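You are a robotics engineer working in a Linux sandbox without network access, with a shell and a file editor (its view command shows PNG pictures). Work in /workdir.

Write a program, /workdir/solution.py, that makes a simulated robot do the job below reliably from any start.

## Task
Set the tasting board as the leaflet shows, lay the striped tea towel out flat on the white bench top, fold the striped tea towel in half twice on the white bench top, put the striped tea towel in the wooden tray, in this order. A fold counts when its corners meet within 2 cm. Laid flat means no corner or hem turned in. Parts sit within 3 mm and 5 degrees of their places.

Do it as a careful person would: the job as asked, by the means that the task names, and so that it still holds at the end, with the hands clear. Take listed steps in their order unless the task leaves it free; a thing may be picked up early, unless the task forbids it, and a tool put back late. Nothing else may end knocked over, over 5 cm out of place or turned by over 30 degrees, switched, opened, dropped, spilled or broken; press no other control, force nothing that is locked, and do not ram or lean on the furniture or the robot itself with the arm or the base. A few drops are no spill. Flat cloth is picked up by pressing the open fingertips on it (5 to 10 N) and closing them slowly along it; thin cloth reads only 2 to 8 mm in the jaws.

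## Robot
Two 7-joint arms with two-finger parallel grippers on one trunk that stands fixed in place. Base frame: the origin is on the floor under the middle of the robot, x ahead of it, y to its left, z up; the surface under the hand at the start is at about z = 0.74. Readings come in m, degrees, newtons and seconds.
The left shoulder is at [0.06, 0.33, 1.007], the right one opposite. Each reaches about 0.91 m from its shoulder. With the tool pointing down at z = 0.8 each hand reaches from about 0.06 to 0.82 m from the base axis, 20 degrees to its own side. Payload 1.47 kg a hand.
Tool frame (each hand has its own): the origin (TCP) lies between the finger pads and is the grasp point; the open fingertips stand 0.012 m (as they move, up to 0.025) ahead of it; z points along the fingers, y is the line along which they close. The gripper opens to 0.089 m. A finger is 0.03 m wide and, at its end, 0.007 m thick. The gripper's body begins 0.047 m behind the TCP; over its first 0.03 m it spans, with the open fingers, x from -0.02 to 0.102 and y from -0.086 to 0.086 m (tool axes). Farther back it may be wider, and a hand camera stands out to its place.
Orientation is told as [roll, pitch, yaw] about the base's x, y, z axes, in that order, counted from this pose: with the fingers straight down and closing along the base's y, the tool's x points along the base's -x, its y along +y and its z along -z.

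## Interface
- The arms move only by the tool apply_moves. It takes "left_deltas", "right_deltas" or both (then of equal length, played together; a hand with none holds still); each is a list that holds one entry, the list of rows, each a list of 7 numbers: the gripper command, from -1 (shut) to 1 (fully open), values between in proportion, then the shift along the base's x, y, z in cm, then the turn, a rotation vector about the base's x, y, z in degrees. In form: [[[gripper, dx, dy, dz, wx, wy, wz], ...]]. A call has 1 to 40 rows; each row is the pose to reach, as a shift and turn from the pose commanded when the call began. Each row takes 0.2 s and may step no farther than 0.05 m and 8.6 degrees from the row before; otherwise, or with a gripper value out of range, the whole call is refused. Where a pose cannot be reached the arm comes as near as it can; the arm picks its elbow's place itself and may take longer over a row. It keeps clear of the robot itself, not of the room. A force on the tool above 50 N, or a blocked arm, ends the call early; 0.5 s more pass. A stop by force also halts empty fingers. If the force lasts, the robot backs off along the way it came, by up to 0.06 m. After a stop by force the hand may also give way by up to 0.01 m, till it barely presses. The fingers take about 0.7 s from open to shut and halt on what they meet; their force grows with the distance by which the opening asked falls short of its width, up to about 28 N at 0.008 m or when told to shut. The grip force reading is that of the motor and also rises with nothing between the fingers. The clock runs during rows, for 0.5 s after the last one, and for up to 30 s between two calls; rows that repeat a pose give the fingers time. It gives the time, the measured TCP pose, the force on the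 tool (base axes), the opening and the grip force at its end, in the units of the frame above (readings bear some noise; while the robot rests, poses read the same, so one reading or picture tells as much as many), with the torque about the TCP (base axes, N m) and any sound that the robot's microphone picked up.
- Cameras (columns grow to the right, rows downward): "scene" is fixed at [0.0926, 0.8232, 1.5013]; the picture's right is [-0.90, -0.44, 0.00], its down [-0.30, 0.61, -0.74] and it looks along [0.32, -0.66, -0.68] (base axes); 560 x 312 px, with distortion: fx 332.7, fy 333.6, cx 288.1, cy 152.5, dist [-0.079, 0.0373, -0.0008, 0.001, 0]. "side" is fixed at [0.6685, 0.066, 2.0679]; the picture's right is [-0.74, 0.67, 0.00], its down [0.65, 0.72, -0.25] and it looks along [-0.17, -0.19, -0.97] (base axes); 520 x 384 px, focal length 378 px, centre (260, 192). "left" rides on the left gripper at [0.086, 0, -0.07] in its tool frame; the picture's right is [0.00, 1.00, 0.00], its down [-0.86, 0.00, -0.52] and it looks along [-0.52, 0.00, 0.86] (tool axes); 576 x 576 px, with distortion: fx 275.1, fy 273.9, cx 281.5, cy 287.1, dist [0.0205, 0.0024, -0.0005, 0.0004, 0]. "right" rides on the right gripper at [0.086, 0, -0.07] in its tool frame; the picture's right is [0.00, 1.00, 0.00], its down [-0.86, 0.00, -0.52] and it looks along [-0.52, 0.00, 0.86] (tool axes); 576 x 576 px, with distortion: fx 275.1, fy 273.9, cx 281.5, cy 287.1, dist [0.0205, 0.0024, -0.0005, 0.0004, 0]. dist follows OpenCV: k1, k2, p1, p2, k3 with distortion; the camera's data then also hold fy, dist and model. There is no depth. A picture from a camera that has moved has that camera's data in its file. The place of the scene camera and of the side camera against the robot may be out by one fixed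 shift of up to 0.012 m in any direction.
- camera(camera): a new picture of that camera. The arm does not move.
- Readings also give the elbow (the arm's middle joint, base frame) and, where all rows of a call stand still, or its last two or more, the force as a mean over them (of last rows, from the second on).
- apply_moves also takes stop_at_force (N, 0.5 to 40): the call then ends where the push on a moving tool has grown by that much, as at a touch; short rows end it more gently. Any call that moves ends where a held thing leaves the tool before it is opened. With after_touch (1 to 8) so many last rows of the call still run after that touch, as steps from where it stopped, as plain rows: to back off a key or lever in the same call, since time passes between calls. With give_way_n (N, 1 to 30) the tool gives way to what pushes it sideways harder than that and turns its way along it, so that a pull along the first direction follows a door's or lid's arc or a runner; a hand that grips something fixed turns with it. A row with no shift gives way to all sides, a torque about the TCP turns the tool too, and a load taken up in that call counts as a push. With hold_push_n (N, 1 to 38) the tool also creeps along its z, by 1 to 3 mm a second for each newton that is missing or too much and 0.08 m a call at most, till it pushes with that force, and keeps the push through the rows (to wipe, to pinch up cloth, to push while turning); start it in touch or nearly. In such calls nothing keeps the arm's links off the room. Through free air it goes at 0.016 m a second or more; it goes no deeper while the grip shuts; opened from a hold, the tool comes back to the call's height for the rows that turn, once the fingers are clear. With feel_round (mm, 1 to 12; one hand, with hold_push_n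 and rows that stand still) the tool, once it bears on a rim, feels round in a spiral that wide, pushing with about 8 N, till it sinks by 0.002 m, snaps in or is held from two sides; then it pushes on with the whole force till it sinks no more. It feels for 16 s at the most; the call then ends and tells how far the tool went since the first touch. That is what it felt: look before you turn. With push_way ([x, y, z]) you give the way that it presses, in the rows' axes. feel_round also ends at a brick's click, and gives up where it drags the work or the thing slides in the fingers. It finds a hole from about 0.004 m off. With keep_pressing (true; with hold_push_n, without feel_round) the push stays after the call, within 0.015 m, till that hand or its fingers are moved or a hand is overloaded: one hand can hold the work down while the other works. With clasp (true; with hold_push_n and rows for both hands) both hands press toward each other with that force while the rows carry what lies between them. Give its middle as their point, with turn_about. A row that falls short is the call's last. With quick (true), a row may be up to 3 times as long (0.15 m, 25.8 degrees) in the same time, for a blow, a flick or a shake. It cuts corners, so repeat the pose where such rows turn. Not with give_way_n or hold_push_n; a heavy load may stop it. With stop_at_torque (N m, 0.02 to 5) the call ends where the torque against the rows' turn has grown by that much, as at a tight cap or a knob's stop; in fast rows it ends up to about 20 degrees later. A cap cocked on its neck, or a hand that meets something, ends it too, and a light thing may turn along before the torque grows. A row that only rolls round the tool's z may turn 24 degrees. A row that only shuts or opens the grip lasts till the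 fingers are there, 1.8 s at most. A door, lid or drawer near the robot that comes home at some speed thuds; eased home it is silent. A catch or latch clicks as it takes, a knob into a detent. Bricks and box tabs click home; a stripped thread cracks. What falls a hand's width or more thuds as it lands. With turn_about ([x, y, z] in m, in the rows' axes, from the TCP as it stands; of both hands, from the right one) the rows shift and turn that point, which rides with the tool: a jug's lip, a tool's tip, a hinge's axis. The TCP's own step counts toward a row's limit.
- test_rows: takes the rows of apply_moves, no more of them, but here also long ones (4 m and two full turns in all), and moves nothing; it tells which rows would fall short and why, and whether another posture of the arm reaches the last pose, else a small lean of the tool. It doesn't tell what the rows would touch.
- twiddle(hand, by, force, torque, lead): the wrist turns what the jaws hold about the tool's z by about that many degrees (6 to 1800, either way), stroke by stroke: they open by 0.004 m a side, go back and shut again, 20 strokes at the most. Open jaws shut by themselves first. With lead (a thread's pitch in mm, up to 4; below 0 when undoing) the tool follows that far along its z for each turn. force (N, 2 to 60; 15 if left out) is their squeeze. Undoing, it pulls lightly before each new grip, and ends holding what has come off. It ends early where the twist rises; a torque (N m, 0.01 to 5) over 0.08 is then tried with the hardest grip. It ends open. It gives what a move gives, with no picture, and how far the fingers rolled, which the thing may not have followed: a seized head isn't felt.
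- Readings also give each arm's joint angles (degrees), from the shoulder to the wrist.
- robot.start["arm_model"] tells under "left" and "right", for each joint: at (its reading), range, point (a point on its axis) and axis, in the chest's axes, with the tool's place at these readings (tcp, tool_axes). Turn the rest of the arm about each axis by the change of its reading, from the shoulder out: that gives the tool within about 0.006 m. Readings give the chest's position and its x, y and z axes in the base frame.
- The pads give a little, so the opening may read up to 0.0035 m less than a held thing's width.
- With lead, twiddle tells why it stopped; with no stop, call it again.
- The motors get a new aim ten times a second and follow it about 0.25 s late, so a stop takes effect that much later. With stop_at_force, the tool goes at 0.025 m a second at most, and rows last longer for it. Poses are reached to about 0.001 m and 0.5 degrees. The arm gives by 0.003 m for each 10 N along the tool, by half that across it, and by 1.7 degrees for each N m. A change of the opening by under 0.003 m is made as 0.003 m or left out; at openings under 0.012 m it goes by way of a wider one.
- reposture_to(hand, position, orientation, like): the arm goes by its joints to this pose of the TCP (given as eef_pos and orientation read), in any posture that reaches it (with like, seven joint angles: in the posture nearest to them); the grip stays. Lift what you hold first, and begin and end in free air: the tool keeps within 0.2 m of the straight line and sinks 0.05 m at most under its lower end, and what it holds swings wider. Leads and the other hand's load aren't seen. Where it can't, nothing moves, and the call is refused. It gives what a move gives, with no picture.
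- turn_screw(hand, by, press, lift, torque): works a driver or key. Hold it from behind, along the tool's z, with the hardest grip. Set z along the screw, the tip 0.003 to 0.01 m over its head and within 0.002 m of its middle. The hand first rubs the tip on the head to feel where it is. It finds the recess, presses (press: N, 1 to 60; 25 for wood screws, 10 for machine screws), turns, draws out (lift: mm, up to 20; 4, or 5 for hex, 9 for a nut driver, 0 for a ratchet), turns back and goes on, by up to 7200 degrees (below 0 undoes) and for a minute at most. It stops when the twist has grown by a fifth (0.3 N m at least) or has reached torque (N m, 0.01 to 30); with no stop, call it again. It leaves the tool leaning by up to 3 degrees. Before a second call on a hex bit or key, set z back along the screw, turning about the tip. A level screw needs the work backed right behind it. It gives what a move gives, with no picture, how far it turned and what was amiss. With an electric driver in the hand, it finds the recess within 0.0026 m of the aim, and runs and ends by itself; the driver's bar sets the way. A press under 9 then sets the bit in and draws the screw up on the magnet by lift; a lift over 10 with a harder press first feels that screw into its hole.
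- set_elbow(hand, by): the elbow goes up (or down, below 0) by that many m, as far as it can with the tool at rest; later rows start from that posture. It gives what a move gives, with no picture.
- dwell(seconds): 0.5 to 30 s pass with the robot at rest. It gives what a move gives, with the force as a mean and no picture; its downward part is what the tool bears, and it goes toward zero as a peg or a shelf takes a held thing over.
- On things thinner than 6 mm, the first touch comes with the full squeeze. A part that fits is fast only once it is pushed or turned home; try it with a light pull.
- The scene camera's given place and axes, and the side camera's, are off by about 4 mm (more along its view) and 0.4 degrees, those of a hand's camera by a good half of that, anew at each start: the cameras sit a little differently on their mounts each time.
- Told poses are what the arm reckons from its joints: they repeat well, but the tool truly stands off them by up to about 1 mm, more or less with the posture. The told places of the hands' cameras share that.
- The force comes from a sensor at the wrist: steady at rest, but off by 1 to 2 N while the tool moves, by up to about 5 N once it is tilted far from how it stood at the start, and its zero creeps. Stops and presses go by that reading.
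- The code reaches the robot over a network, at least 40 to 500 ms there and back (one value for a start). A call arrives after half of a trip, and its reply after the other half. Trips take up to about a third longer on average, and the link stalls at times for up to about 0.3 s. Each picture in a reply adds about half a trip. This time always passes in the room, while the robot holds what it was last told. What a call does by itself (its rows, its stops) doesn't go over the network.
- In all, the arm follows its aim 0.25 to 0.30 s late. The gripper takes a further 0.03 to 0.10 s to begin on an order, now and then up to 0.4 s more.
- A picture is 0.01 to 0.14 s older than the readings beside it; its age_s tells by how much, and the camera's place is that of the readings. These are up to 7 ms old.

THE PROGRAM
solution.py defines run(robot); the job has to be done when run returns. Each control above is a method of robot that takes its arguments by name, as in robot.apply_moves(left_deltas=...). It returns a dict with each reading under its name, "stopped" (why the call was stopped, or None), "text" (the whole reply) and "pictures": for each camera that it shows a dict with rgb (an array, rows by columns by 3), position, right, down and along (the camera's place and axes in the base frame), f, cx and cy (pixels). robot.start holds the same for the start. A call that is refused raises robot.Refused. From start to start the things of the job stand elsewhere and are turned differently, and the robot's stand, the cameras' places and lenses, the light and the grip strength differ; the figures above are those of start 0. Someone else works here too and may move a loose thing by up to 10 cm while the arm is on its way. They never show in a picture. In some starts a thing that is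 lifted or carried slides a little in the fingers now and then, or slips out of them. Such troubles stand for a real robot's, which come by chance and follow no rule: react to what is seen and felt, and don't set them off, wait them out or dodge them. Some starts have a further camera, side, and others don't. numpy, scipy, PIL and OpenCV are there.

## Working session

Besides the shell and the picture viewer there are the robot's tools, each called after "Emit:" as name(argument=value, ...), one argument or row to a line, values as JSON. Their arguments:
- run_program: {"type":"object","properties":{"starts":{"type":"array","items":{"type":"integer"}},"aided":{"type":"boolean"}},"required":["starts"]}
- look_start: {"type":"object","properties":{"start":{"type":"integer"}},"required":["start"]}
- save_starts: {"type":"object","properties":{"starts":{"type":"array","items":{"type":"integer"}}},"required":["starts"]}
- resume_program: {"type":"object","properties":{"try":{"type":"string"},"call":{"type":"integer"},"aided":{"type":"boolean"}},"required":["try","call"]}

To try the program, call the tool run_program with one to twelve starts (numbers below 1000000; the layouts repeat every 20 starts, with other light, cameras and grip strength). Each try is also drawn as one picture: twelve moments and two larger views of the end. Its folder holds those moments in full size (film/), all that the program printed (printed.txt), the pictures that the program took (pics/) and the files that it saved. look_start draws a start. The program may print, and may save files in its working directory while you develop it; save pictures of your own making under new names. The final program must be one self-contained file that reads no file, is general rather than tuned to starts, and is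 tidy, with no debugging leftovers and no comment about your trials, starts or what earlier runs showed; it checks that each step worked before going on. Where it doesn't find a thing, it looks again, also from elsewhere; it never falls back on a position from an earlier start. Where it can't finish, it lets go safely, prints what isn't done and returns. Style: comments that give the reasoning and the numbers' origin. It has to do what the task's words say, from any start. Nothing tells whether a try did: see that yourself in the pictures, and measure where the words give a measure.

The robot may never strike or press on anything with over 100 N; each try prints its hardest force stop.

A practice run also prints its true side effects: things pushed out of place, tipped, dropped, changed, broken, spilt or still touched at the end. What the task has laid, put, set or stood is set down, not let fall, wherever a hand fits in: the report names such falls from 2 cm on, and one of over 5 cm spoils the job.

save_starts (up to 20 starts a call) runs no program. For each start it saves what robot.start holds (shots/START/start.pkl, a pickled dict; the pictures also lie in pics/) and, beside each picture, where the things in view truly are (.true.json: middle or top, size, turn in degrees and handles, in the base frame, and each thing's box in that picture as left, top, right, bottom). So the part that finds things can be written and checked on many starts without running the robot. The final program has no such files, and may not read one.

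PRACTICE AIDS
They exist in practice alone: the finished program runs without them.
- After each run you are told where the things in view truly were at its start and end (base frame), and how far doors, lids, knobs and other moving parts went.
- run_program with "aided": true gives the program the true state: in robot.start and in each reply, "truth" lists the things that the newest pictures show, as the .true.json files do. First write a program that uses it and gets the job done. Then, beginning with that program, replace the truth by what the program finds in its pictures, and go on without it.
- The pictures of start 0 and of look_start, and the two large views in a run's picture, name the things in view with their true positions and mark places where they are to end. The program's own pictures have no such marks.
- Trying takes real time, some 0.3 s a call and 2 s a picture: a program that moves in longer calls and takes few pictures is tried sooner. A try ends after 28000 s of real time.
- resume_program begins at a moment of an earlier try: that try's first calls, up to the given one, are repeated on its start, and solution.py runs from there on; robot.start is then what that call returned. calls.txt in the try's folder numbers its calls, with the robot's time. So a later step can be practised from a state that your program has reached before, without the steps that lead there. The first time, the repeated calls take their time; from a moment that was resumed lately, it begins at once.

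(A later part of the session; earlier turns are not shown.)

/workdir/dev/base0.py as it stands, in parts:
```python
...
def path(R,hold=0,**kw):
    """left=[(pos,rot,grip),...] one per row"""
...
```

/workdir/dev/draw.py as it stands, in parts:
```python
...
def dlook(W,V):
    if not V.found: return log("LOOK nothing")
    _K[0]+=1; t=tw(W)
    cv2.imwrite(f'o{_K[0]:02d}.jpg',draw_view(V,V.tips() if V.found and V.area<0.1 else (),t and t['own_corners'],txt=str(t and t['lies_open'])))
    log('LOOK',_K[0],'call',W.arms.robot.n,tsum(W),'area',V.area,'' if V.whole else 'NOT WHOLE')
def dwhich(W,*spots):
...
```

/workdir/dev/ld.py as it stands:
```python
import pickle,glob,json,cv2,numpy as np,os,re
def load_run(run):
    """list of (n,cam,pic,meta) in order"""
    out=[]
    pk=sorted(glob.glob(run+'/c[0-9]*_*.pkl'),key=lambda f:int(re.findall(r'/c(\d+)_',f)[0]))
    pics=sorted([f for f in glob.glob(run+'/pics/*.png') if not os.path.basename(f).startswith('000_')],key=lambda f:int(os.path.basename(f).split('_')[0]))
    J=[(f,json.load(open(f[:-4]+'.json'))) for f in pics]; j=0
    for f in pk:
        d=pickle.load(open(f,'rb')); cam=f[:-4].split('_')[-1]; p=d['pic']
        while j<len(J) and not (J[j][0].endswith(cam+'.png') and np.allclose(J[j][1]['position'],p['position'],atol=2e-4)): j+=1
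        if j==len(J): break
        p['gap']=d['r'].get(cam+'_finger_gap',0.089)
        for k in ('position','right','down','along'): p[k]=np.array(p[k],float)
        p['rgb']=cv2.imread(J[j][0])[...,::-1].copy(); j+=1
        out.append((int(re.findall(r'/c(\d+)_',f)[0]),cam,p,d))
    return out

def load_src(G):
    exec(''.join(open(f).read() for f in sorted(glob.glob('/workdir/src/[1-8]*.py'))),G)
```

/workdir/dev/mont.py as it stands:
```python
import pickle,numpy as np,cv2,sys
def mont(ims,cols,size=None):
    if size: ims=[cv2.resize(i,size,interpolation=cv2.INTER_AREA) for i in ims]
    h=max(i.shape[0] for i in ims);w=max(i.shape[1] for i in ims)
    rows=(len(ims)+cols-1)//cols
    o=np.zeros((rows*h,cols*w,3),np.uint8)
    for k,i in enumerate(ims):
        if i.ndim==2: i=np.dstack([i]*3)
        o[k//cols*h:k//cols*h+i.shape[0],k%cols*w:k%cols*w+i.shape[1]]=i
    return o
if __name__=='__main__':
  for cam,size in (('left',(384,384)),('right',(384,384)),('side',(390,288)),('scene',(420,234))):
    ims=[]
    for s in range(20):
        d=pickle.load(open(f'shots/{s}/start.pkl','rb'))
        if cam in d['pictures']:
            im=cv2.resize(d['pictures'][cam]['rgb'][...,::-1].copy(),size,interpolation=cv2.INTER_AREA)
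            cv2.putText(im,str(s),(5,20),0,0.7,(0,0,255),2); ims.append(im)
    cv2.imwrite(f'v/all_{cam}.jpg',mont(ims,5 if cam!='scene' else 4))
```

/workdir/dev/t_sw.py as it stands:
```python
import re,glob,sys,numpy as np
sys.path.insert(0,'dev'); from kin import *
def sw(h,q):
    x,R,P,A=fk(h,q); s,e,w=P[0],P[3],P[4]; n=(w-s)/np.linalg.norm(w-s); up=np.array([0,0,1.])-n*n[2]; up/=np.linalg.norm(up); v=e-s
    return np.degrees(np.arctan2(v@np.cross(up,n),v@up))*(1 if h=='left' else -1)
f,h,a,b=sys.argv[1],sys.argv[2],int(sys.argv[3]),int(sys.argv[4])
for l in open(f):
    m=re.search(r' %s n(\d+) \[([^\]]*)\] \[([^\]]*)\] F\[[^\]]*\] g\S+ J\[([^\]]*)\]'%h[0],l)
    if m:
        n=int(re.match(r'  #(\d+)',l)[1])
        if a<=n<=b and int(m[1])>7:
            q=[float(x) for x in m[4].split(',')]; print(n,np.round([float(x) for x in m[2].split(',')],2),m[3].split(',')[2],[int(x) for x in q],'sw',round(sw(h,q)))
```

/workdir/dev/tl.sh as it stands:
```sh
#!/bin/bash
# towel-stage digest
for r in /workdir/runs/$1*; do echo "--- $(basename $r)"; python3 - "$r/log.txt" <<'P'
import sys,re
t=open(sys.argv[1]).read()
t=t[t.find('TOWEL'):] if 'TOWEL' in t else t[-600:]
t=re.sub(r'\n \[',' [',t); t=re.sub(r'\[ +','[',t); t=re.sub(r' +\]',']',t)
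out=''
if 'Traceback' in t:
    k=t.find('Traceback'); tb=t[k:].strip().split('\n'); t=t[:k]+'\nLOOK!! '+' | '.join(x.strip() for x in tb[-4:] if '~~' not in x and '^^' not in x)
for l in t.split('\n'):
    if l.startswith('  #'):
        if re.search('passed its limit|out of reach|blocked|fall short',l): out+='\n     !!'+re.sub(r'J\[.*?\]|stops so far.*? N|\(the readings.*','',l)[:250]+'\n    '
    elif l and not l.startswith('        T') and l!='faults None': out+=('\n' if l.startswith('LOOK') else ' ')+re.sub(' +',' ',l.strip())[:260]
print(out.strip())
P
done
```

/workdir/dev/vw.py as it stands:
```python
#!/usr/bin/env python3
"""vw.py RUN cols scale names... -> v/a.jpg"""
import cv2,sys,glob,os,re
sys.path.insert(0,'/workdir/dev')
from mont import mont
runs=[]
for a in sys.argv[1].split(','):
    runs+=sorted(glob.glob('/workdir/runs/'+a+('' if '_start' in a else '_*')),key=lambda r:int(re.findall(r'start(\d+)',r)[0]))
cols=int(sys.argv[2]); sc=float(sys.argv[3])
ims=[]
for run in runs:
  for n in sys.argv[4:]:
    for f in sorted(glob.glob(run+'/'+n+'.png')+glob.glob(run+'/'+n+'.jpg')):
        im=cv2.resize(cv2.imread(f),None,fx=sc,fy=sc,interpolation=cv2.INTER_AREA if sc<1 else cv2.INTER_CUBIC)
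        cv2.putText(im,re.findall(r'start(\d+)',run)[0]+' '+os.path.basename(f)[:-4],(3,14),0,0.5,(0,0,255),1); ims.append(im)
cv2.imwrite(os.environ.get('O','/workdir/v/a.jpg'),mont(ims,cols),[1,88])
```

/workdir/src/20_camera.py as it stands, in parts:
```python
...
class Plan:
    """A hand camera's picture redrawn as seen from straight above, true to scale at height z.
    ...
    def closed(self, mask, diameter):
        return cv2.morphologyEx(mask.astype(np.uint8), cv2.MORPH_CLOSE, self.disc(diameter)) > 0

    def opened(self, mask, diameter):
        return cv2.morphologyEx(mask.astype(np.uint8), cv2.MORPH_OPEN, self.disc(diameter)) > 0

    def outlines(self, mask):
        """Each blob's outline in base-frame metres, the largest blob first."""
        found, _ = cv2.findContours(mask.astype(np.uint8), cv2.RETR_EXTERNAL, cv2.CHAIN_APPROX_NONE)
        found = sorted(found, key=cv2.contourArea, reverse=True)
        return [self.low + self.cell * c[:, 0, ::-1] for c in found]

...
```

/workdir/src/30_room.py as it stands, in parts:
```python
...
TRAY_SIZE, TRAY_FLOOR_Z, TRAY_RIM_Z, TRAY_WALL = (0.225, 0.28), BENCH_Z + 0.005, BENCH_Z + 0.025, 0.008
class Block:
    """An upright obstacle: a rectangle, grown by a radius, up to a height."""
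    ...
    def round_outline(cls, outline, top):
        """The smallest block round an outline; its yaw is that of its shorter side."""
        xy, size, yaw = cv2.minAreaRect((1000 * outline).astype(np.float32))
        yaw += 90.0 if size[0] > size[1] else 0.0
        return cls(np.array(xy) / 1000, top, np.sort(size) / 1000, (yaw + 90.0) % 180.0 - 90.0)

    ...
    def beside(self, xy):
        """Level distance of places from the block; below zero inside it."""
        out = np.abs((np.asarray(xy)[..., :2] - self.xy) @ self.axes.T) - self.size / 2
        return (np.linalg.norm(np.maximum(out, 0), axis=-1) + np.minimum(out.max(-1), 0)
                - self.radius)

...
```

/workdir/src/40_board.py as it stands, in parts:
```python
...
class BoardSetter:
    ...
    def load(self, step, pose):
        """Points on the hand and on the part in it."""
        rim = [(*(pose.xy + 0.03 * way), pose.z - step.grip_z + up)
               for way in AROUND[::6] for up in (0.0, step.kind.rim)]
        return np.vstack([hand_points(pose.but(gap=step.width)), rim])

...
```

View /workdir/v/a.jpg

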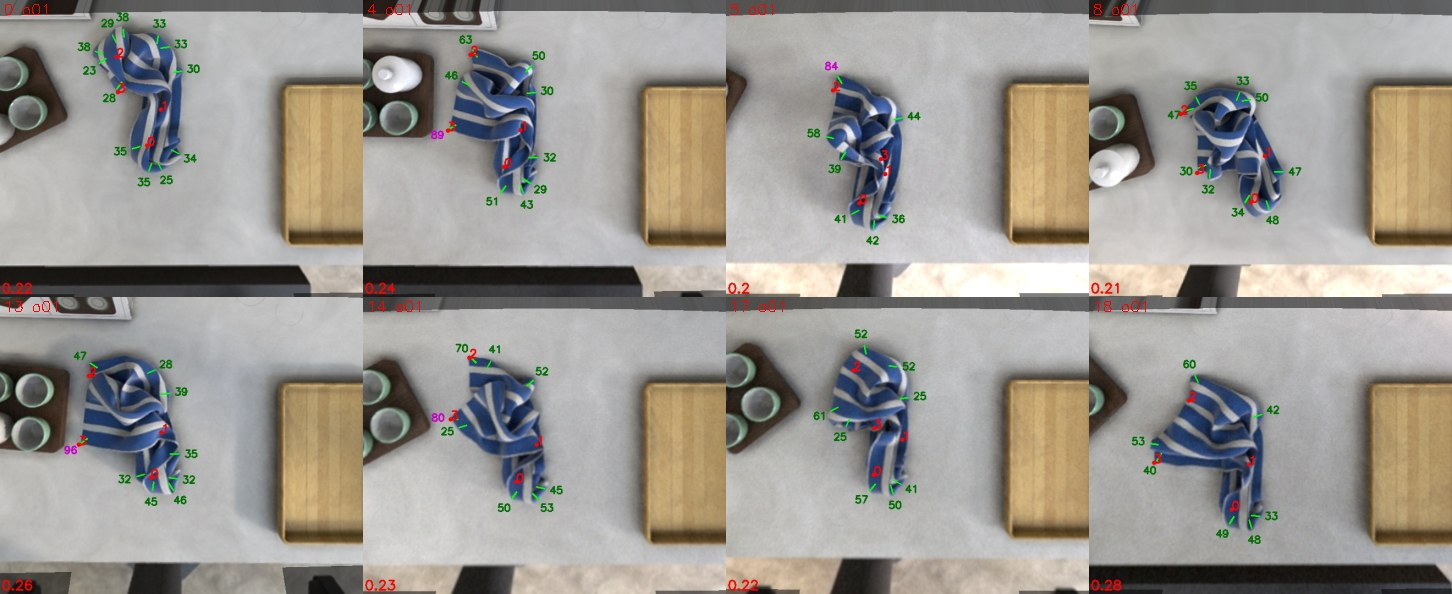

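```bash
cd /workdir && python3 dev/vw.py 026_start13,026_start14 5 0.5 o02 o03 o04 o05 o06; cat src/40_board.py | sed -n 1,80p
```

```text
# ---------------------------------------------------------------------------- the tasting board

# The leaflet: the cup into the large recess, the lid onto it, a bowl into each small recess.
# width: where the fingers take the part; grip_z: the TCP's height over its foot, which puts
# the pads on the cup's wall, the lid's knob and the bowl's rim; seat: the circle that takes
# it, whose own foot is at seat_z; foot_z: where the part's foot comes to rest, as felt.
Step = namedtuple("Step", "kind width grip_z seat seat_z foot_z")
SET_CUP = Step(CUP, 0.057, 0.058, LARGE_RECESS, BOARD_Z, BOARD_Z - 0.007)
SET_LID = Step(LID, 0.016, 0.043, CUP_MOUTH, SET_CUP.foot_z, SET_CUP.foot_z + 0.049)
SET_BOWL = Step(BOWL, 0.056, 0.044, SMALL_RECESS, BOARD_Z, BOARD_Z - 0.006)
# Of the 3 mm allowed. A part that rides on its seat's edge is 6 mm too high as well, and the
# slanting view makes that another 3 mm or more.
IN_PLACE = 0.0022
HOME = 0.0022   # a seated part bears within 1 mm of its height; on the edge it is 3 to 6 mm above


class BoardSetter:
    """Sets the parts on the board with the left hand, on whose side they stand."""

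    def __init__(self, bench):
        self.bench, self.arms = bench, bench.arms
        self.seats = {}       # the free ones, by their kind
        self.placed = []
        self.taken_at = []    # the poses at which parts have left the bench

    def run(self):
        self.calibrate()
        for step in (SET_CUP, SET_LID, SET_BOWL, SET_BOWL, SET_BOWL):
            self.set_part(step)

    @property
    def hand(self):
        return self.arms.pose["left"]

    def go(self, *poses, **options):
        return self.arms.move({"left": list(poses)}, **options)

    def look_at_board(self, turn, z):
        old = self.bench.board
        pic = self.bench.look_at("left", old.xy, z, mid_yaw("left", old.xy) + turn)
        self.bench.board = find_board(pic) or old
        return pic

    def on_board(self, pic, kind, foot_z):
        board = self.bench.board
        return [xy for xy in find_rings(pic, kind, foot_z, board.xy, 0.2) if board.beside(xy) < 0.01]

    def calibrate(self):
        """Sees the four recesses from four sides and two heights, to learn the camera's mount."""
        views = []
        for turn, z in 2 * ((-120, 1.0), (-40, 0.89), (40, 1.0), (120, 0.89), (80, 0.95), (0, 0.92)):
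            pic = self.look_at_board(turn, z)
            large = self.on_board(pic, LARGE_RECESS, BOARD_Z)[:1]
            small = self.on_board(pic, SMALL_RECESS, BOARD_Z)[:3]
            if len(large + small) == 4:
                middle = np.mean(large + small, 0)
                small.sort(key=lambda xy: (heading(xy - middle) - heading(large[0] - middle)) % 360)
                spots = np.array(large + small)
                if views and np.abs(spots - views[-1][1]).max() > 0.018:   # the board was moved
                    views = []
                views.append((pic, spots))
            if len(views) == 4:
                self.arms.mount["left"], spots = fit_mount(views, BOARD_Z)
                self.seats = {LARGE_RECESS: [spots[0]], SMALL_RECESS: list(spots[1:])}
                log('mount',self.arms.mount['left'])
                return
        raise Failed("the board's recesses were not found")

    def set_part(self, step):
        for _ in range(12):
            part = self.choose(step)
            if self.take(step, part):
                if part.foot_z > BENCH_Z:
                    self.put_back(step)   # it stood askew; the flat bench rights it
                elif self.put(step):
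                    return
            self.review(step)
        raise Failed(f"the {step.kind.name} is not in its place")
```

View /workdir/v/a.jpg

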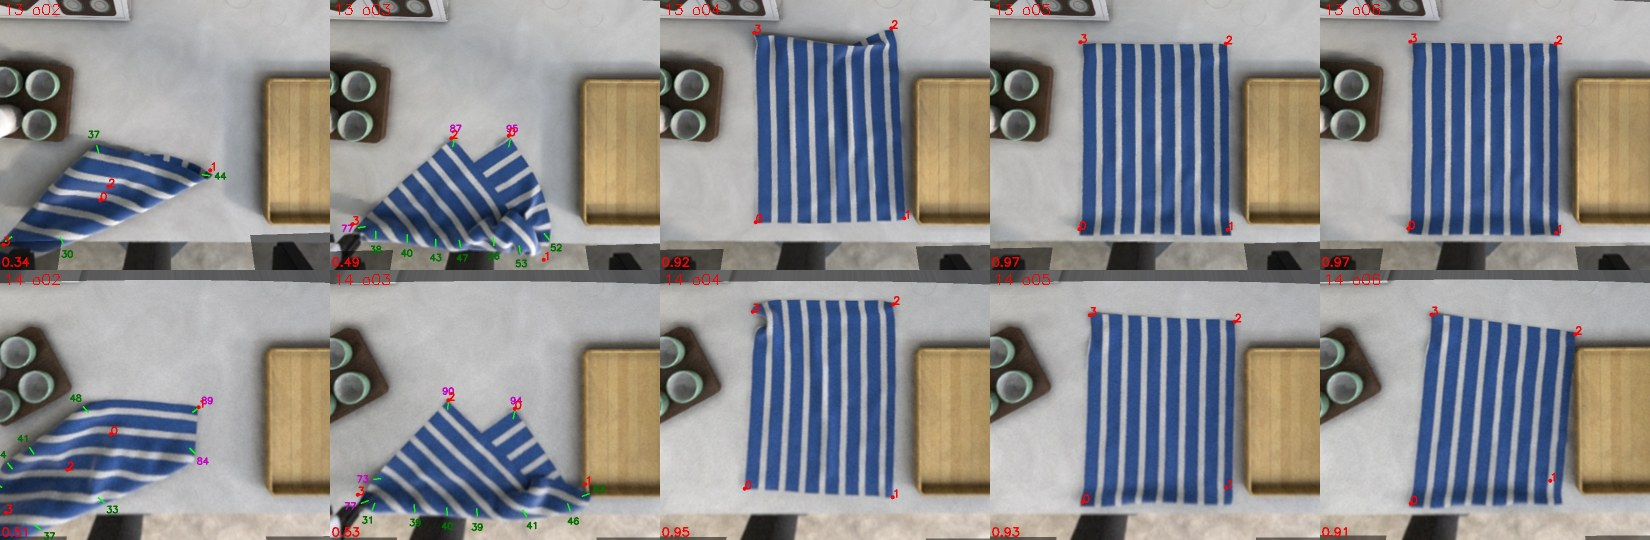

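```bash
cd /workdir && for s in 0 4 5 8; do dev/tl.sh 026_start$s | sed -e "s/ area [0-9.]*//; s/ NOT WHOLE//; s/ top [0-9.]*//; s/ z\[[^]]*\]//; s/ d\[[^]]*\]//; s/ call [0-9]*//; s/ {.*}//" | grep -v '^ *$' | cut -c1-150 | head -12; done; python3 dev/vw.py 026_start0,026_start4,026_start5,026_start8 7 0.36 o02 o03 o04 o05 o06 o07 o08
```

```text
--- 026_start0
TOWEL origin [0.2148 -0.4049] mid 0.175
LOOK 1 open 0.22 take r 35 is c0@47 pinched 0.008
LOOK 2 open 0.21
LOOK 3 open 0.2 take r 48 is c1@99 pinched 0.0028
LOOK 4 open 0.23 take l 54 is c0@26 pinched 0.0038 span 0.2656
LOOK 5 open 0.37 take r 85 is c2@1 pinched 0.0028 span 0.4526
LOOK 6 open 0.51 take r 89 is c2@19 pinched 0.0024 span 0.4188
LOOK 7 open 0.36 take l 91 is c0@1 pinched 0.0028 span 0.4573
LOOK 8 open 0.52 take r 69 is c3@1 pinched 0.0028 span 0.368
LOOK 9 open 0.39 take l 84 is c1@3 pinched 0.0024 span 0.4641
LOOK 10 open 0.53 take r 94 is c0@3 pinched 0.0021 span 0.2591
--- 026_start4
TOWEL origin [0.2163 -0.4583] mid 0.175
LOOK 1 open 0.24 take r 89 is c3@3 pinched 0 pinched 0.002
LOOK 2 open 0.39 take l 85 is c1@4 pinched 0.0023 span 0.4665
LOOK 3 open 0.36 take r 92 is c0@1 pinched 0 pinched 0.0029 span 0.2633
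LOOK 4 open 0.68 take r 96 is c0@29 pinched 0.0023
LOOK 5 open 0.25 take l 45 is c2@69 pinched 0.0029 span 0.4172
LOOK 6 open 0.32 take r 57 is c0@5 pinched 0.0029 span 0.4444
LOOK 7 open 0.47 take r 49 is c0@11 pinched 0.0032 span 0.4354
LOOK 8 open 0.36 take l 60 is c2@7 pinched 0.0029 span 0.4819
LOOK 9 open 0.46 take r 38 is c0@12 pinched 0.0032 span 0.4692
LOOK 10 open 0.34 take l 83 is c2@23 pinched 0.004 span 0.4477
--- 026_start5
TOWEL origin [0.3629 -0.3071] mid 0.175
LOOK 1 open 0.2 take l 84 is c2@27 pinched 0.003
LOOK 2 open 0.35 take r 93 is c0@3 pinched 0.003 span 0.4641
LOOK 3 open 0.46 take r 48 is c0@15 pinched 0.0033 span 0.4645
     !!  #123 261.5s/315 apply  r n12 [0.4541, -0.0213, 1.2699] [-8.1, -0.7, 124.3] F[-0.3, 0.5, -0.1] g0.0033/9.9  right hand out of reach, approache
LOOK 4 open 0.3 take l 65 is c2@2 pinched 0.0022 span 0.4859
LOOK 5 open 0.41 take r 35 is c0@42 pinched 0.003 span 0.465
LOOK 6 open 0.29 take l 86 is c2@3 pinched 0.0022 span 0.4633
LOOK 7 open 0.46 take r 42 is c0@22 pinched 0.007 span 0.4774
     !!  #177 419.2s/637 apply  r n12 [0.4542, -0.021, 1.2687] [-8.2, -0.5, 124.1] F[-0.5, 0.7, -0.5] g0.003/6.9  right hand out of reach, approached 
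LOOK 8 open 0.31 take l 35 is c2@5 pinched 0.003 span 0.4793
--- 026_start8
TOWEL origin [0.3161 -0.358] mid 0.175
LOOK 1 open 0.21 take r 48 is c0@35 pinched 0.0075
LOOK 2 open 0.3 take l 48 is c2@7 pinched 0.0032 SLIPPED 0.0029 0
LOOK 3 open 0.19 take r 49 is c0@56 pinched 0.0023
LOOK 4 open 0.38 take l 67 is c2@2 pinched 0.0041 span 0.4474
LOOK 5 open 0.52 take r 93 is c3@2 pinched 0.002 span 0.2354
LOOK 6 open 0.68 take l 31 r 92 is c2@6 c0@3 pinched 0.0032 0.0023 span 0.49
LOOK 7 open 0.53 take r 34 is c0@21 pinched 0.0032 span 0.4862
LOOK 8 open 0.3 take l 36 is c2@33 pinched 0.0023 span 0.4508
LOOK 9 open 0.53 take r 33 is c0@8 pinched 0.002 span 0.456
LOOK 10 open 0.32 take l 71 is c2@4 pinched 0.0023 span 0.4841
```

View /workdir/v/a.jpg

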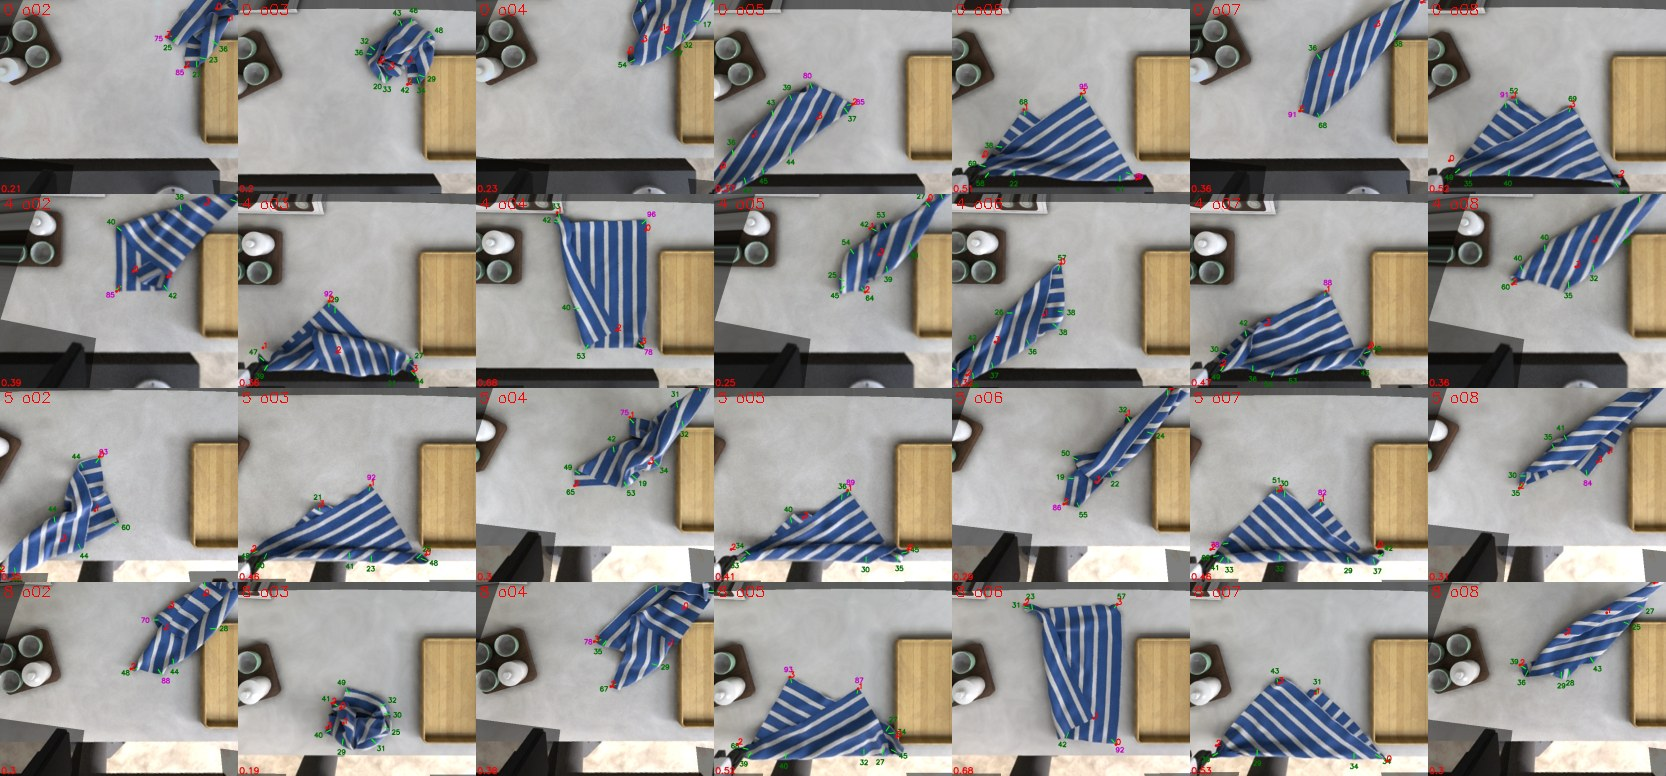

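```bash
cd /workdir && python3 -c "
import pickle
M=pickle.load(open('shots/0/start.pkl','rb'))['arm_model']
for h in M: print(h,M[h]['range'],M[h]['at']); print(M[h]['axis'][:2],M[h]['point'][:5])
"; grep -h "out of reach" runs/026_start1[78]/log.txt runs/026_start5/log.txt | cut -c1-520 | head -5; python3 dev/t_sw.py runs/026_start17/log.txt left 80 135; echo; python3 dev/t_sw.py runs/026_start13/log.txt left 80 150;  echo; python3 dev/t_sw.py runs/026_start13/log.txt right 80 150
```

```text
left [[-175.0, 175.0], [-116.0, 118.0], [-175.0, 175.0], [-3.0, 181.0], [-175.0, 175.0], [-95.0, 178.0], [-175.0, 175.0]] [42.02, -14.16, -3.99, 115.76, -1.03, 78.36, -141.63]
[[0.0, 0.0, -1.0], [0.6694, 0.7429, 0.0]] [[0.06, 0.33, 0.0], [0.06, 0.33, 0.0], [0.0068, 0.378, 0.2841], [0.0469, 0.3467, 0.2969], [0.3231, 0.1299, 0.3037]]
right [[-175.0, 175.0], [-116.0, 118.0], [-175.0, 175.0], [-3.0, 181.0], [-175.0, 175.0], [-95.0, 178.0], [-175.0, 175.0]] [74.22, -41.91, -42.18, 125.17, -26.67, 88.61, -139.05]
[[0.0, 0.0, 1.0], [-0.9623, 0.272, 0.0]] [[0.06, -0.33, 0.0], [0.06, -0.33, 0.0], [0.0068, -0.5183, 0.218], [0.0486, -0.5001, 0.244], [0.3313, -0.301, 0.3051]]
  #119 215.9s/208 apply  l n19 [0.5389, -0.1631, 1.2054] [-5.3, 38.4, 126.1] F[0.4, 0.7, 1.4] g0.0026/19.3 J[175, -41, -93, 70, -58, 67, 19] left hand out of reach, approached as far as the arm can: row 13 (row 13: joint 1 at its end (1 is at the shoulder); short by 0.012 m and 2.0 degrees) 
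  #120 216.7s/210 apply  l n17 [0.5384, -0.1625, 1.2052] [-5.3, 38.3, 126.2] F[0.2, 0.6, 1.8] g0.0026/19.5 J[175, -42, -91, 70, -60, 68, 20] left hand out of reach, approached as far as the arm can: row 1 (row 1: joint 1 at its end (1 is at the shoulder); short by 0.005 m and 2.0 degrees) 
  #94 191.9s/184 apply  l n29 [0.479, -0.1533, 1.2096] [-11.1, 27.5, 104.5] F[-0.3, 0.5, -0.4] g0.0032/5.1 J[175, -38, -89, 69, -50, 78, 0] left hand out of reach, approached as far as the arm can: row 22 (row 22: joint 1 at its end (1 is at the shoulder); short by 0.019 m and 5.0 degrees) 
  #95 192.9s/186 apply  l n19 [0.4782, -0.152, 1.2094] [-10.6, 27.4, 105.2] F[-0.3, 0.4, -0.4] g0.0032/5.1 J[175, -38, -89, 69, -50, 78, 0] left hand out of reach, approached as far as the arm can: row 1 (row 1: joint 1 at its end (1 is at the shoulder); short by 0.003 m and 2.0 degrees) 
  #123 261.5s/315 apply  r n12 [0.4541, -0.0213, 1.2699] [-8.1, -0.7, 124.3] F[-0.3, 0.5, -0.1] g0.0033/9.9 J[175, -28, -96, 47, -37, 115, 111] right hand out of reach, approached as far as the arm can: row 8 (row 8: joint 1 at its end (1 is at the shoulder); short by 0.005 m and 1.0 degrees) 
81 [0.5  0.17 0.83]  176.8 [129, -41, -104, 123, -49, 56, 50] sw 40
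85 [0.54 0.17 0.9 ]  176.8 [131, -39, -100, 112, -42, 67, 44] sw 41
86 [0.42 0.16 0.81]  155.7 [119, -40, -95, 138, -54, 52, 39] sw 40
89 [0.43 0.16 0.79]  155.7 [122, -40, -99, 138, -56, 50, 40] sw 40
94 [0.57 0.17 0.98]  162.2 [134, -39, -96, 97, -40, 79, 26] sw 44
96 [0.43 0.17 0.83]  155.7 [115, -39, -89, 137, -50, 55, 36] sw 40
101 [0.5  0.17 0.83]  176.4 [130, -38, -105, 124, -47, 54, 49] sw 37
105 [0.54 0.17 0.8 ]  176.4 [139, -44, -114, 116, -52, 55, 49] sw 40
111 [0.33 0.55 1.02]  -160.3 [42, -59, -53, 128, -43, 95, 23] sw 67
116 [ 0.45 -0.02  0.9 ]  137.7 [164, -29, -114, 109, -30, 61, 20] sw 28
117 [ 0.44 -0.08  0.78]  137.8 [175, -55, -116, 102, -57, 61, 39] sw 47
118 [ 0.44 -0.08  0.77]  137.4 [175, -56, -116, 102, -58, 60, 39] sw 48
119 [ 0.54 -0.16  1.21]  126.1 [175, -41, -93, 70, -58, 67, 19] sw 54
120 [ 0.54 -0.16  1.21]  126.2 [175, -42, -91, 70, -60, 68, 20] sw 56

81 [0.59 0.17 0.8 ]  -137.0 [41, 32, -27, 106, 19, 45, 47] sw -14
87 [0.33 0.55 1.02]  -159.8 [19, -39, -45, 131, -27, 80, 7] sw 37
92 [0.59 0.14 0.9 ]  125.9 [51, 27, -37, 98, 18, 61, -46] sw -17
93 [0.58 0.08 0.78]  126.0 [52, 38, -30, 102, 26, 46, -45] sw -18
94 [0.58 0.08 0.77]  125.7 [51, 39, -29, 101, 26, 45, -45] sw -18
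97 [0.58 0.08 0.77]  126.2 [51, 39, -29, 101, 26, 45, -44] sw -18
98 [ 0.61 -0.14  1.27]  118.4 [61, 24, -31, 60, 19, 50, -23] sw -15
99 [0.35 0.24 0.87]  124.7 [54, -30, -38, 156, -24, 50, -18] sw 20
106 [0.46 0.11 1.18]  90.0 [71, 1, -43, 80, 1, 98, -61] sw -1
108 [0.65 0.17 1.03]  89.9 [43, 35, -44, 67, 23, 85, -87] sw -26
109 [0.38 0.17 0.81]  89.8 [67, -4, -42, 151, -6, 31, -59] sw 3
119 [0.46 0.03 1.18]  89.8 [68, 13, -39, 68, 8, 101, -58] sw -11
121 [0.32 0.03 1.18]  90.3 [78, -14, -24, 94, -5, 98, -35] sw 9
122 [0.74 0.04 0.77]  89.7 [37, 64, -27, 58, 30, 51, -79] sw -24
127 [0.33 0.55 1.02]  -159.8 [19, -39, -45, 131, -26, 80, 6] sw 37
131 [0.4  0.09 0.9 ]  91.6 [72, -5, -36, 133, -4, 51, -49] sw 3
132 [0.41 0.03 0.78]  91.7 [73, 19, -31, 130, 18, 34, -60] sw -10
133 [0.41 0.03 0.77]  91.7 [71, 21, -29, 130, 19, 32, -61] sw -10
136 [0.41 0.03 0.77]  91.3 [70, 21, -28, 130, 19, 32, -61] sw -10
138 [0.46 0.04 1.18]  90.0 [69, 11, -40, 71, 7, 100, -58] sw -10
140 [0.82 0.04 1.15]  82.4 [37, 42, -30, 55, 31, 35, -83] sw -21
141 [0.38 0.04 0.77]  89.8 [73, 16, -30, 137, 16, 30, -61] sw -8
146 [0.33 0.55 1.02]  -160.1 [19, -39, -45, 130, -27, 80, 6] sw 38
150 [0.38 0.1  0.9 ]  89.8 [74, -11, -38, 138, -8, 51, -48] sw 7

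88 [ 0.6  -0.09  1.14]  -179.9 [18, 27, 9, 53, -4, 96, 26] sw 5
91 [ 0.36 -0.6   1.02]  160.3 [-16, -15, -22, 123, -6, 71, -16] sw 7
100 [ 0.6  -0.06  1.14]  179.8 [17, 27, 14, 54, -7, 93, 29] sw 8
102 [ 0.5  -0.19  0.9 ]  107.8 [11, 4, 6, 123, 0, 52, 90] sw 0
103 [ 0.48 -0.13  0.78]  107.8 [17, 18, 7, 128, -4, 33, 100] sw 2
104 [ 0.49 -0.13  0.77]  107.7 [17, 20, 7, 128, -5, 31, 101] sw 2
106 [ 0.46 -0.28  1.18]  90.0 [6, -9, 0, 92, 0, 97, 97] sw 0
108 [ 0.65 -0.31  1.03]  90.0 [4, 23, -3, 76, 1, 80, 91] sw -1
109 [ 0.38 -0.31  0.81]  90.0 [5, -10, -2, 158, 0, 31, 94] sw 0
113 [ 0.61 -0.09  1.14]  179.9 [19, 26, 6, 53, -3, 95, 25] sw 3
115 [ 0.56 -0.06  0.9 ]  133.4 [26, 23, 2, 97, -1, 59, 75] sw 1
116 [ 0.53 -0.01  0.78]  133.5 [31, 32, 3, 105, -3, 42, 83] sw 2
117 [ 0.53 -0.01  0.77]  133.6 [31, 33, 2, 105, -3, 40, 82] sw 1
119 [ 0.46 -0.2   1.18]  90.1 [23, -6, -4, 88, 0, 97, 108] sw 1
121 [ 0.32 -0.21  1.18]  90.0 [23, -31, 1, 110, 0, 101, 114] sw -1
122 [ 0.74 -0.21  0.78]  90.0 [12, 59, -4, 58, 4, 62, 98] sw -3
128 [ 0.6  -0.08  1.14]  179.7 [18, 27, 10, 52, -5, 96, 26] sw 6
130 [ 0.41 -0.28  0.9 ]  91.2 [4, -16, 2, 145, 1, 51, 95] sw -1
132 [ 0.41 -0.22  0.78]  91.3 [7, 3, 8, 149, 0, 27, 105] sw 0
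133 [ 0.41 -0.22  0.77]  91.3 [8, 5, 8, 150, -1, 24, 106] sw 1
136 [ 0.41 -0.22  0.77]  91.2 [8, 5, 8, 150, -1, 23, 106] sw 1
138 [ 0.46 -0.21  1.18]  90.2 [6, -7, 8, 90, 1, 97, 105] sw -1
140 [ 0.82 -0.22  1.15]  92.0 [5, 33, 5, 59, -4, 45, 100] sw 3
141 [ 0.38 -0.22  0.77]  89.8 [11, 0, 8, 155, 0, 23, 110] sw 0
147 [ 0.6  -0.09  1.14]  179.7 [18, 26, 10, 54, -4, 95, 26] sw 6
149 [ 0.38 -0.28  0.9 ]  89.9 [4, -22, 4, 150, 1, 51, 97] sw -2
```

```bash
cd /workdir && sed -n 58,110p src/30_room.py; python3 - <<'E'
import pickle,json,glob
d=pickle.load(open(sorted(glob.glob('runs/026_start13/c*_right.pkl'))[3],'rb'))
for t in d['truth']: print(t)
E
cat runs/026_start13/calls.txt | sed -n '146,150p' | cut -c1-200
```

```text
def find_tray(pic):
    """The tray, and whether all of it shows."""
    plan = Plan(pic, TRAY_RIM_Z, cell=0.0015)
    red, green, blue = np.moveaxis(plan.colour, -1, 0)
    wood = plan.opened((red > 1.6 * blue) & (green > 1.3 * blue) & (red > 0.3) & plan.seen, 0.005)
    for outline in plan.outlines(plan.closed(wood, 0.01))[:4]:
        block = Block.round_outline(cv2.convexHull(outline.astype(np.float32))[:, 0], TRAY_RIM_Z)
        if plan.shows_all(outline):
            if (np.abs(block.size - TRAY_SIZE) < 0.02).all():
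                return block, True
        elif area_of(outline) > 0.015 and (block.size < np.add(TRAY_SIZE, 0.03)).all():
            return block, False
    return None, False


def find_front_edge(pic, tray):
    """The x of the bench's front edge: the first long colour step from the tray toward the robot."""
    near = tray.corners[:, 0].min()
    plan = Plan(pic, BENCH_Z, (near - 0.09, tray.xy[1] + 0.55), (0.09, 0.35), cell=0.002)
    step = np.abs(np.log(plan.colour[3:] / plan.colour[:-3])).sum(2)
    seen = plan.seen[3:] & plan.seen[:-3]
    steps = np.array([np.median(s[ok]) if ok.sum() > 100 else 0.0 for s, ok in zip(step, seen)])
    clear = np.flatnonzero(steps > 0.25)   # the edge makes 0.4 or more, a row of parts up to 0.15
    return plan.xy[clear[-1], 0, 0] + 0.001 if len(clear) else None


def find_leaflet(pic, board):
    """The leaning card behind the board as three steps, told by its prints of the board."""
    plan = Plan(pic, BENCH_Z, board.xy + (0.28, 0.0), (0.17, 0.3), cell=0.002)
    prints = [o for o in plan.outlines(dark_wood(plan))
              if 0.001 < area_of(o) < 0.03 and board.beside(o).min() > 0.02]
    if not prints:
        return None
    # The card has a blank margin round its prints, is 0.42 wide, 0.265 high and 0.19 deep.
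    front, right = np.vstack(prints).min(0) - (0.035, 0.04)
    return [Block((front + back + 0.15, right + 0.25), BENCH_Z + up, (0.3, 0.5))
            for back, up in ((0.0, 0.06), (0.04, 0.13), (0.09, 0.27))]


# ---------------------------------------------------------------------------- round things

# edge: radius of the sharpest circle in a picture, at height rim over the thing's foot;
# outward: whether the picture gets brighter (or, if green, greener) outward across it.
Kind = namedtuple("Kind", "name edge rim outward green height")
CUP = Kind("brewing cup", 0.0254, 0.056, 1, False, 0.056)
CUP_MOUTH = Kind("cup's mouth", 0.029, 0.055, -1, False, 0.056)   # its outer edge, over dark wood
LID = Kind("lid", 0.0295, 0.009, -1, False, 0.029)
BOWL = Kind("bowl", 0.0248, 0.038, 1, True, 0.038)
LARGE_RECESS = Kind("large recess", 0.025, 0.0, 1, False, 0.0)
SMALL_RECESS = Kind("small recess", 0.0171, 0.0, 1, False, 0.0)

{'name': 'tasting board', 'centre': [0.631, 0.199, 0.749], 'size': [0.15, 0.148, 0.018], 'yaw': -5.0, 'tilt': 0, 'foot_top_z': [0.74, 0.758]}
{'name': 'brewing cup', 'centre': [0.597, 0.237, 0.779], 'size': [0.057, 0.057, 0.056], 'yaw': 26.0, 'tilt': 0, 'foot_top_z': [0.751, 0.807]}
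{'name': 'china lid', 'centre': [0.598, 0.236, 0.814], 'size': [0.058, 0.058, 0.029], 'yaw': -109.0, 'tilt': 0, 'foot_top_z': [0.8, 0.829]}
{'name': 'tasting bowl', 'centre': [0.664, 0.161, 0.771], 'size': [0.056, 0.055, 0.038], 'yaw': -42.0, 'tilt': 0, 'foot_top_z': [0.752, 0.79]}
{'name': 'tasting bowl', 'centre': [0.592, 0.167, 0.771], 'size': [0.056, 0.055, 0.038], 'yaw': 137.0, 'tilt': 0, 'foot_top_z': [0.752, 0.79]}
{'name': 'tasting bowl', 'centre': [0.669, 0.231, 0.771], 'size': [0.056, 0.055, 0.038], 'yaw': -62.0, 'tilt': 0, 'foot_top_z': [0.752, 0.79]}
{'name': 'striped tea towel', 'centre': [0.413, -0.034, 0.749], 'corners': [[0.555, -0.004, 0.747], [0.383, 0.194, 0.796], [0.312, -0.189, 0.699], [0.51, -0.153, 0.741]], 'top_z': 0.796, 'own_corners': [[0.56, -0.119, 0.741], [0.312, -0.189, 0.699], [0.555, -0.004, 0.747], [0.383, 0.194, 0.796]], 'lies_open': 0.49}
{'name': 'white bench top', 'top': [0.696, -0.01, 0.74], 'size': [1.18, 0.68], 'yaw': -90.0}
{'name': 'towel tray', 'top': [0.536, -0.37, 0.745], 'size': [0.213, 0.268], 'yaw': -90.0}
146 349.0 s apply_moves
147 352.8 s apply_moves
148 353.0 s camera
149 356.5 s apply_moves
150 360.4 s apply_moves
```

```bash
cd /workdir && cat > dev/t_tray.py <<'E'
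import sys; sys.path.insert(0,'/workdir/dev')
from ld import *
from mont import mont
G={}; load_src(G); globals().update({k:v for k,v in G.items() if k[0]!='_'})
ims=[]
for run in sorted(glob.glob('runs/02[56]_*')):
    n,c,pic,d=[x for x in load_run(run) if x[1]=='right'][0]
    plan = Plan(pic, TRAY_RIM_Z, cell=0.001)
    red, green, blue = np.moveaxis(plan.colour, -1, 0)
    wood = plan.opened((red > 1.6 * blue) & (green > 1.3 * blue) & (red > 0.3) & plan.seen, 0.005)
    for o in plan.outlines(plan.closed(wood,0.01))[:4]:
        first=Block.round_outline(o,0)
        if (np.abs(first.size-TRAY_SIZE)<0.02).all():
            blk=lambda p:Block(p[:2],0,p[2:4],np.degrees(p[4]))
            fit=least_squares(lambda p:blk(p).beside(o)/0.0015,[*first.xy,*(first.size-0.002),np.radians(first.yaw)],x_scale=0.002,loss='cauchy')
            b=blk(fit.x); t=[t for t in d['truth'] if t['name']=='towel tray'][0]
            print(run,(1e3*(b.xy-t['top'][:2])).round(1),(1e3*b.size).round(1),round(b.yaw,2),'rms',round(1.5*np.sqrt((fit.fun**2).mean()),2),'cam',(pic['position'][:2]-b.xy).round(2))
            im=np.clip(plan.colour*190,0,255).astype(np.uint8)[...,::-1].copy(); i=np.rint((o-plan.low)/0.001).astype(int); im[i[:,0],i[:,1]]=(255,0,0)
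            c=np.rint((b.xy-plan.low)/0.001).astype(int); ims.append(im[c[0]-130:c[0]+130,c[1]-160:c[1]+160])
cv2.imwrite('v/a.jpg',mont(ims[:8],4))
E
python3 dev/t_tray.py
```

```text
runs/025_start1 [0.3 3.7] [220.7 274.8] -90.13 rms 0.82 cam [0.04 0.18]
runs/025_start2 [-1.4  5. ] [217.9 273.1] -90.18 rms 0.74 cam [-0.    0.08]
runs/025_start3 [-0.2  7.4] [219.4 271.3] -90.24 rms 0.7 cam [-0.01  0.18]
runs/025_start9 [0.3 6.3] [218.  270.9] -90.15 rms 0.71 cam [-0.11  0.13]
runs/026_start0 [3.3 3.8] [222.3 275.9] -89.83 rms 0.88 cam [0.04 0.18]
runs/026_start13 [-0.4 -1.1] [219.9 274.7] -90.22 rms 0.62 cam [-0.11  0.04]
runs/026_start14 [-0.6  4.3] [221.2 275.2] -89.9 rms 0.65 cam [-0.06  0.13]
runs/026_start17 [0.2 4.3] [218.5 272.3] 89.59 rms 0.68 cam [-0.06  0.08]
runs/026_start18 [1.5 1.6] [221.  276.7] -90.04 rms 0.75 cam [0.04 0.08]
runs/026_start4 [-0.7  5.2] [223.6 273.9] -89.95 rms 2.84 cam [0.04 0.23]
runs/026_start5 [0.6 1.9] [219.9 271.9] -89.98 rms 2.24 cam [-0.11  0.08]
runs/026_start8 [1.6 2.4] [219.  273.7] -90.04 rms 0.84 cam [-0.06  0.13]
```

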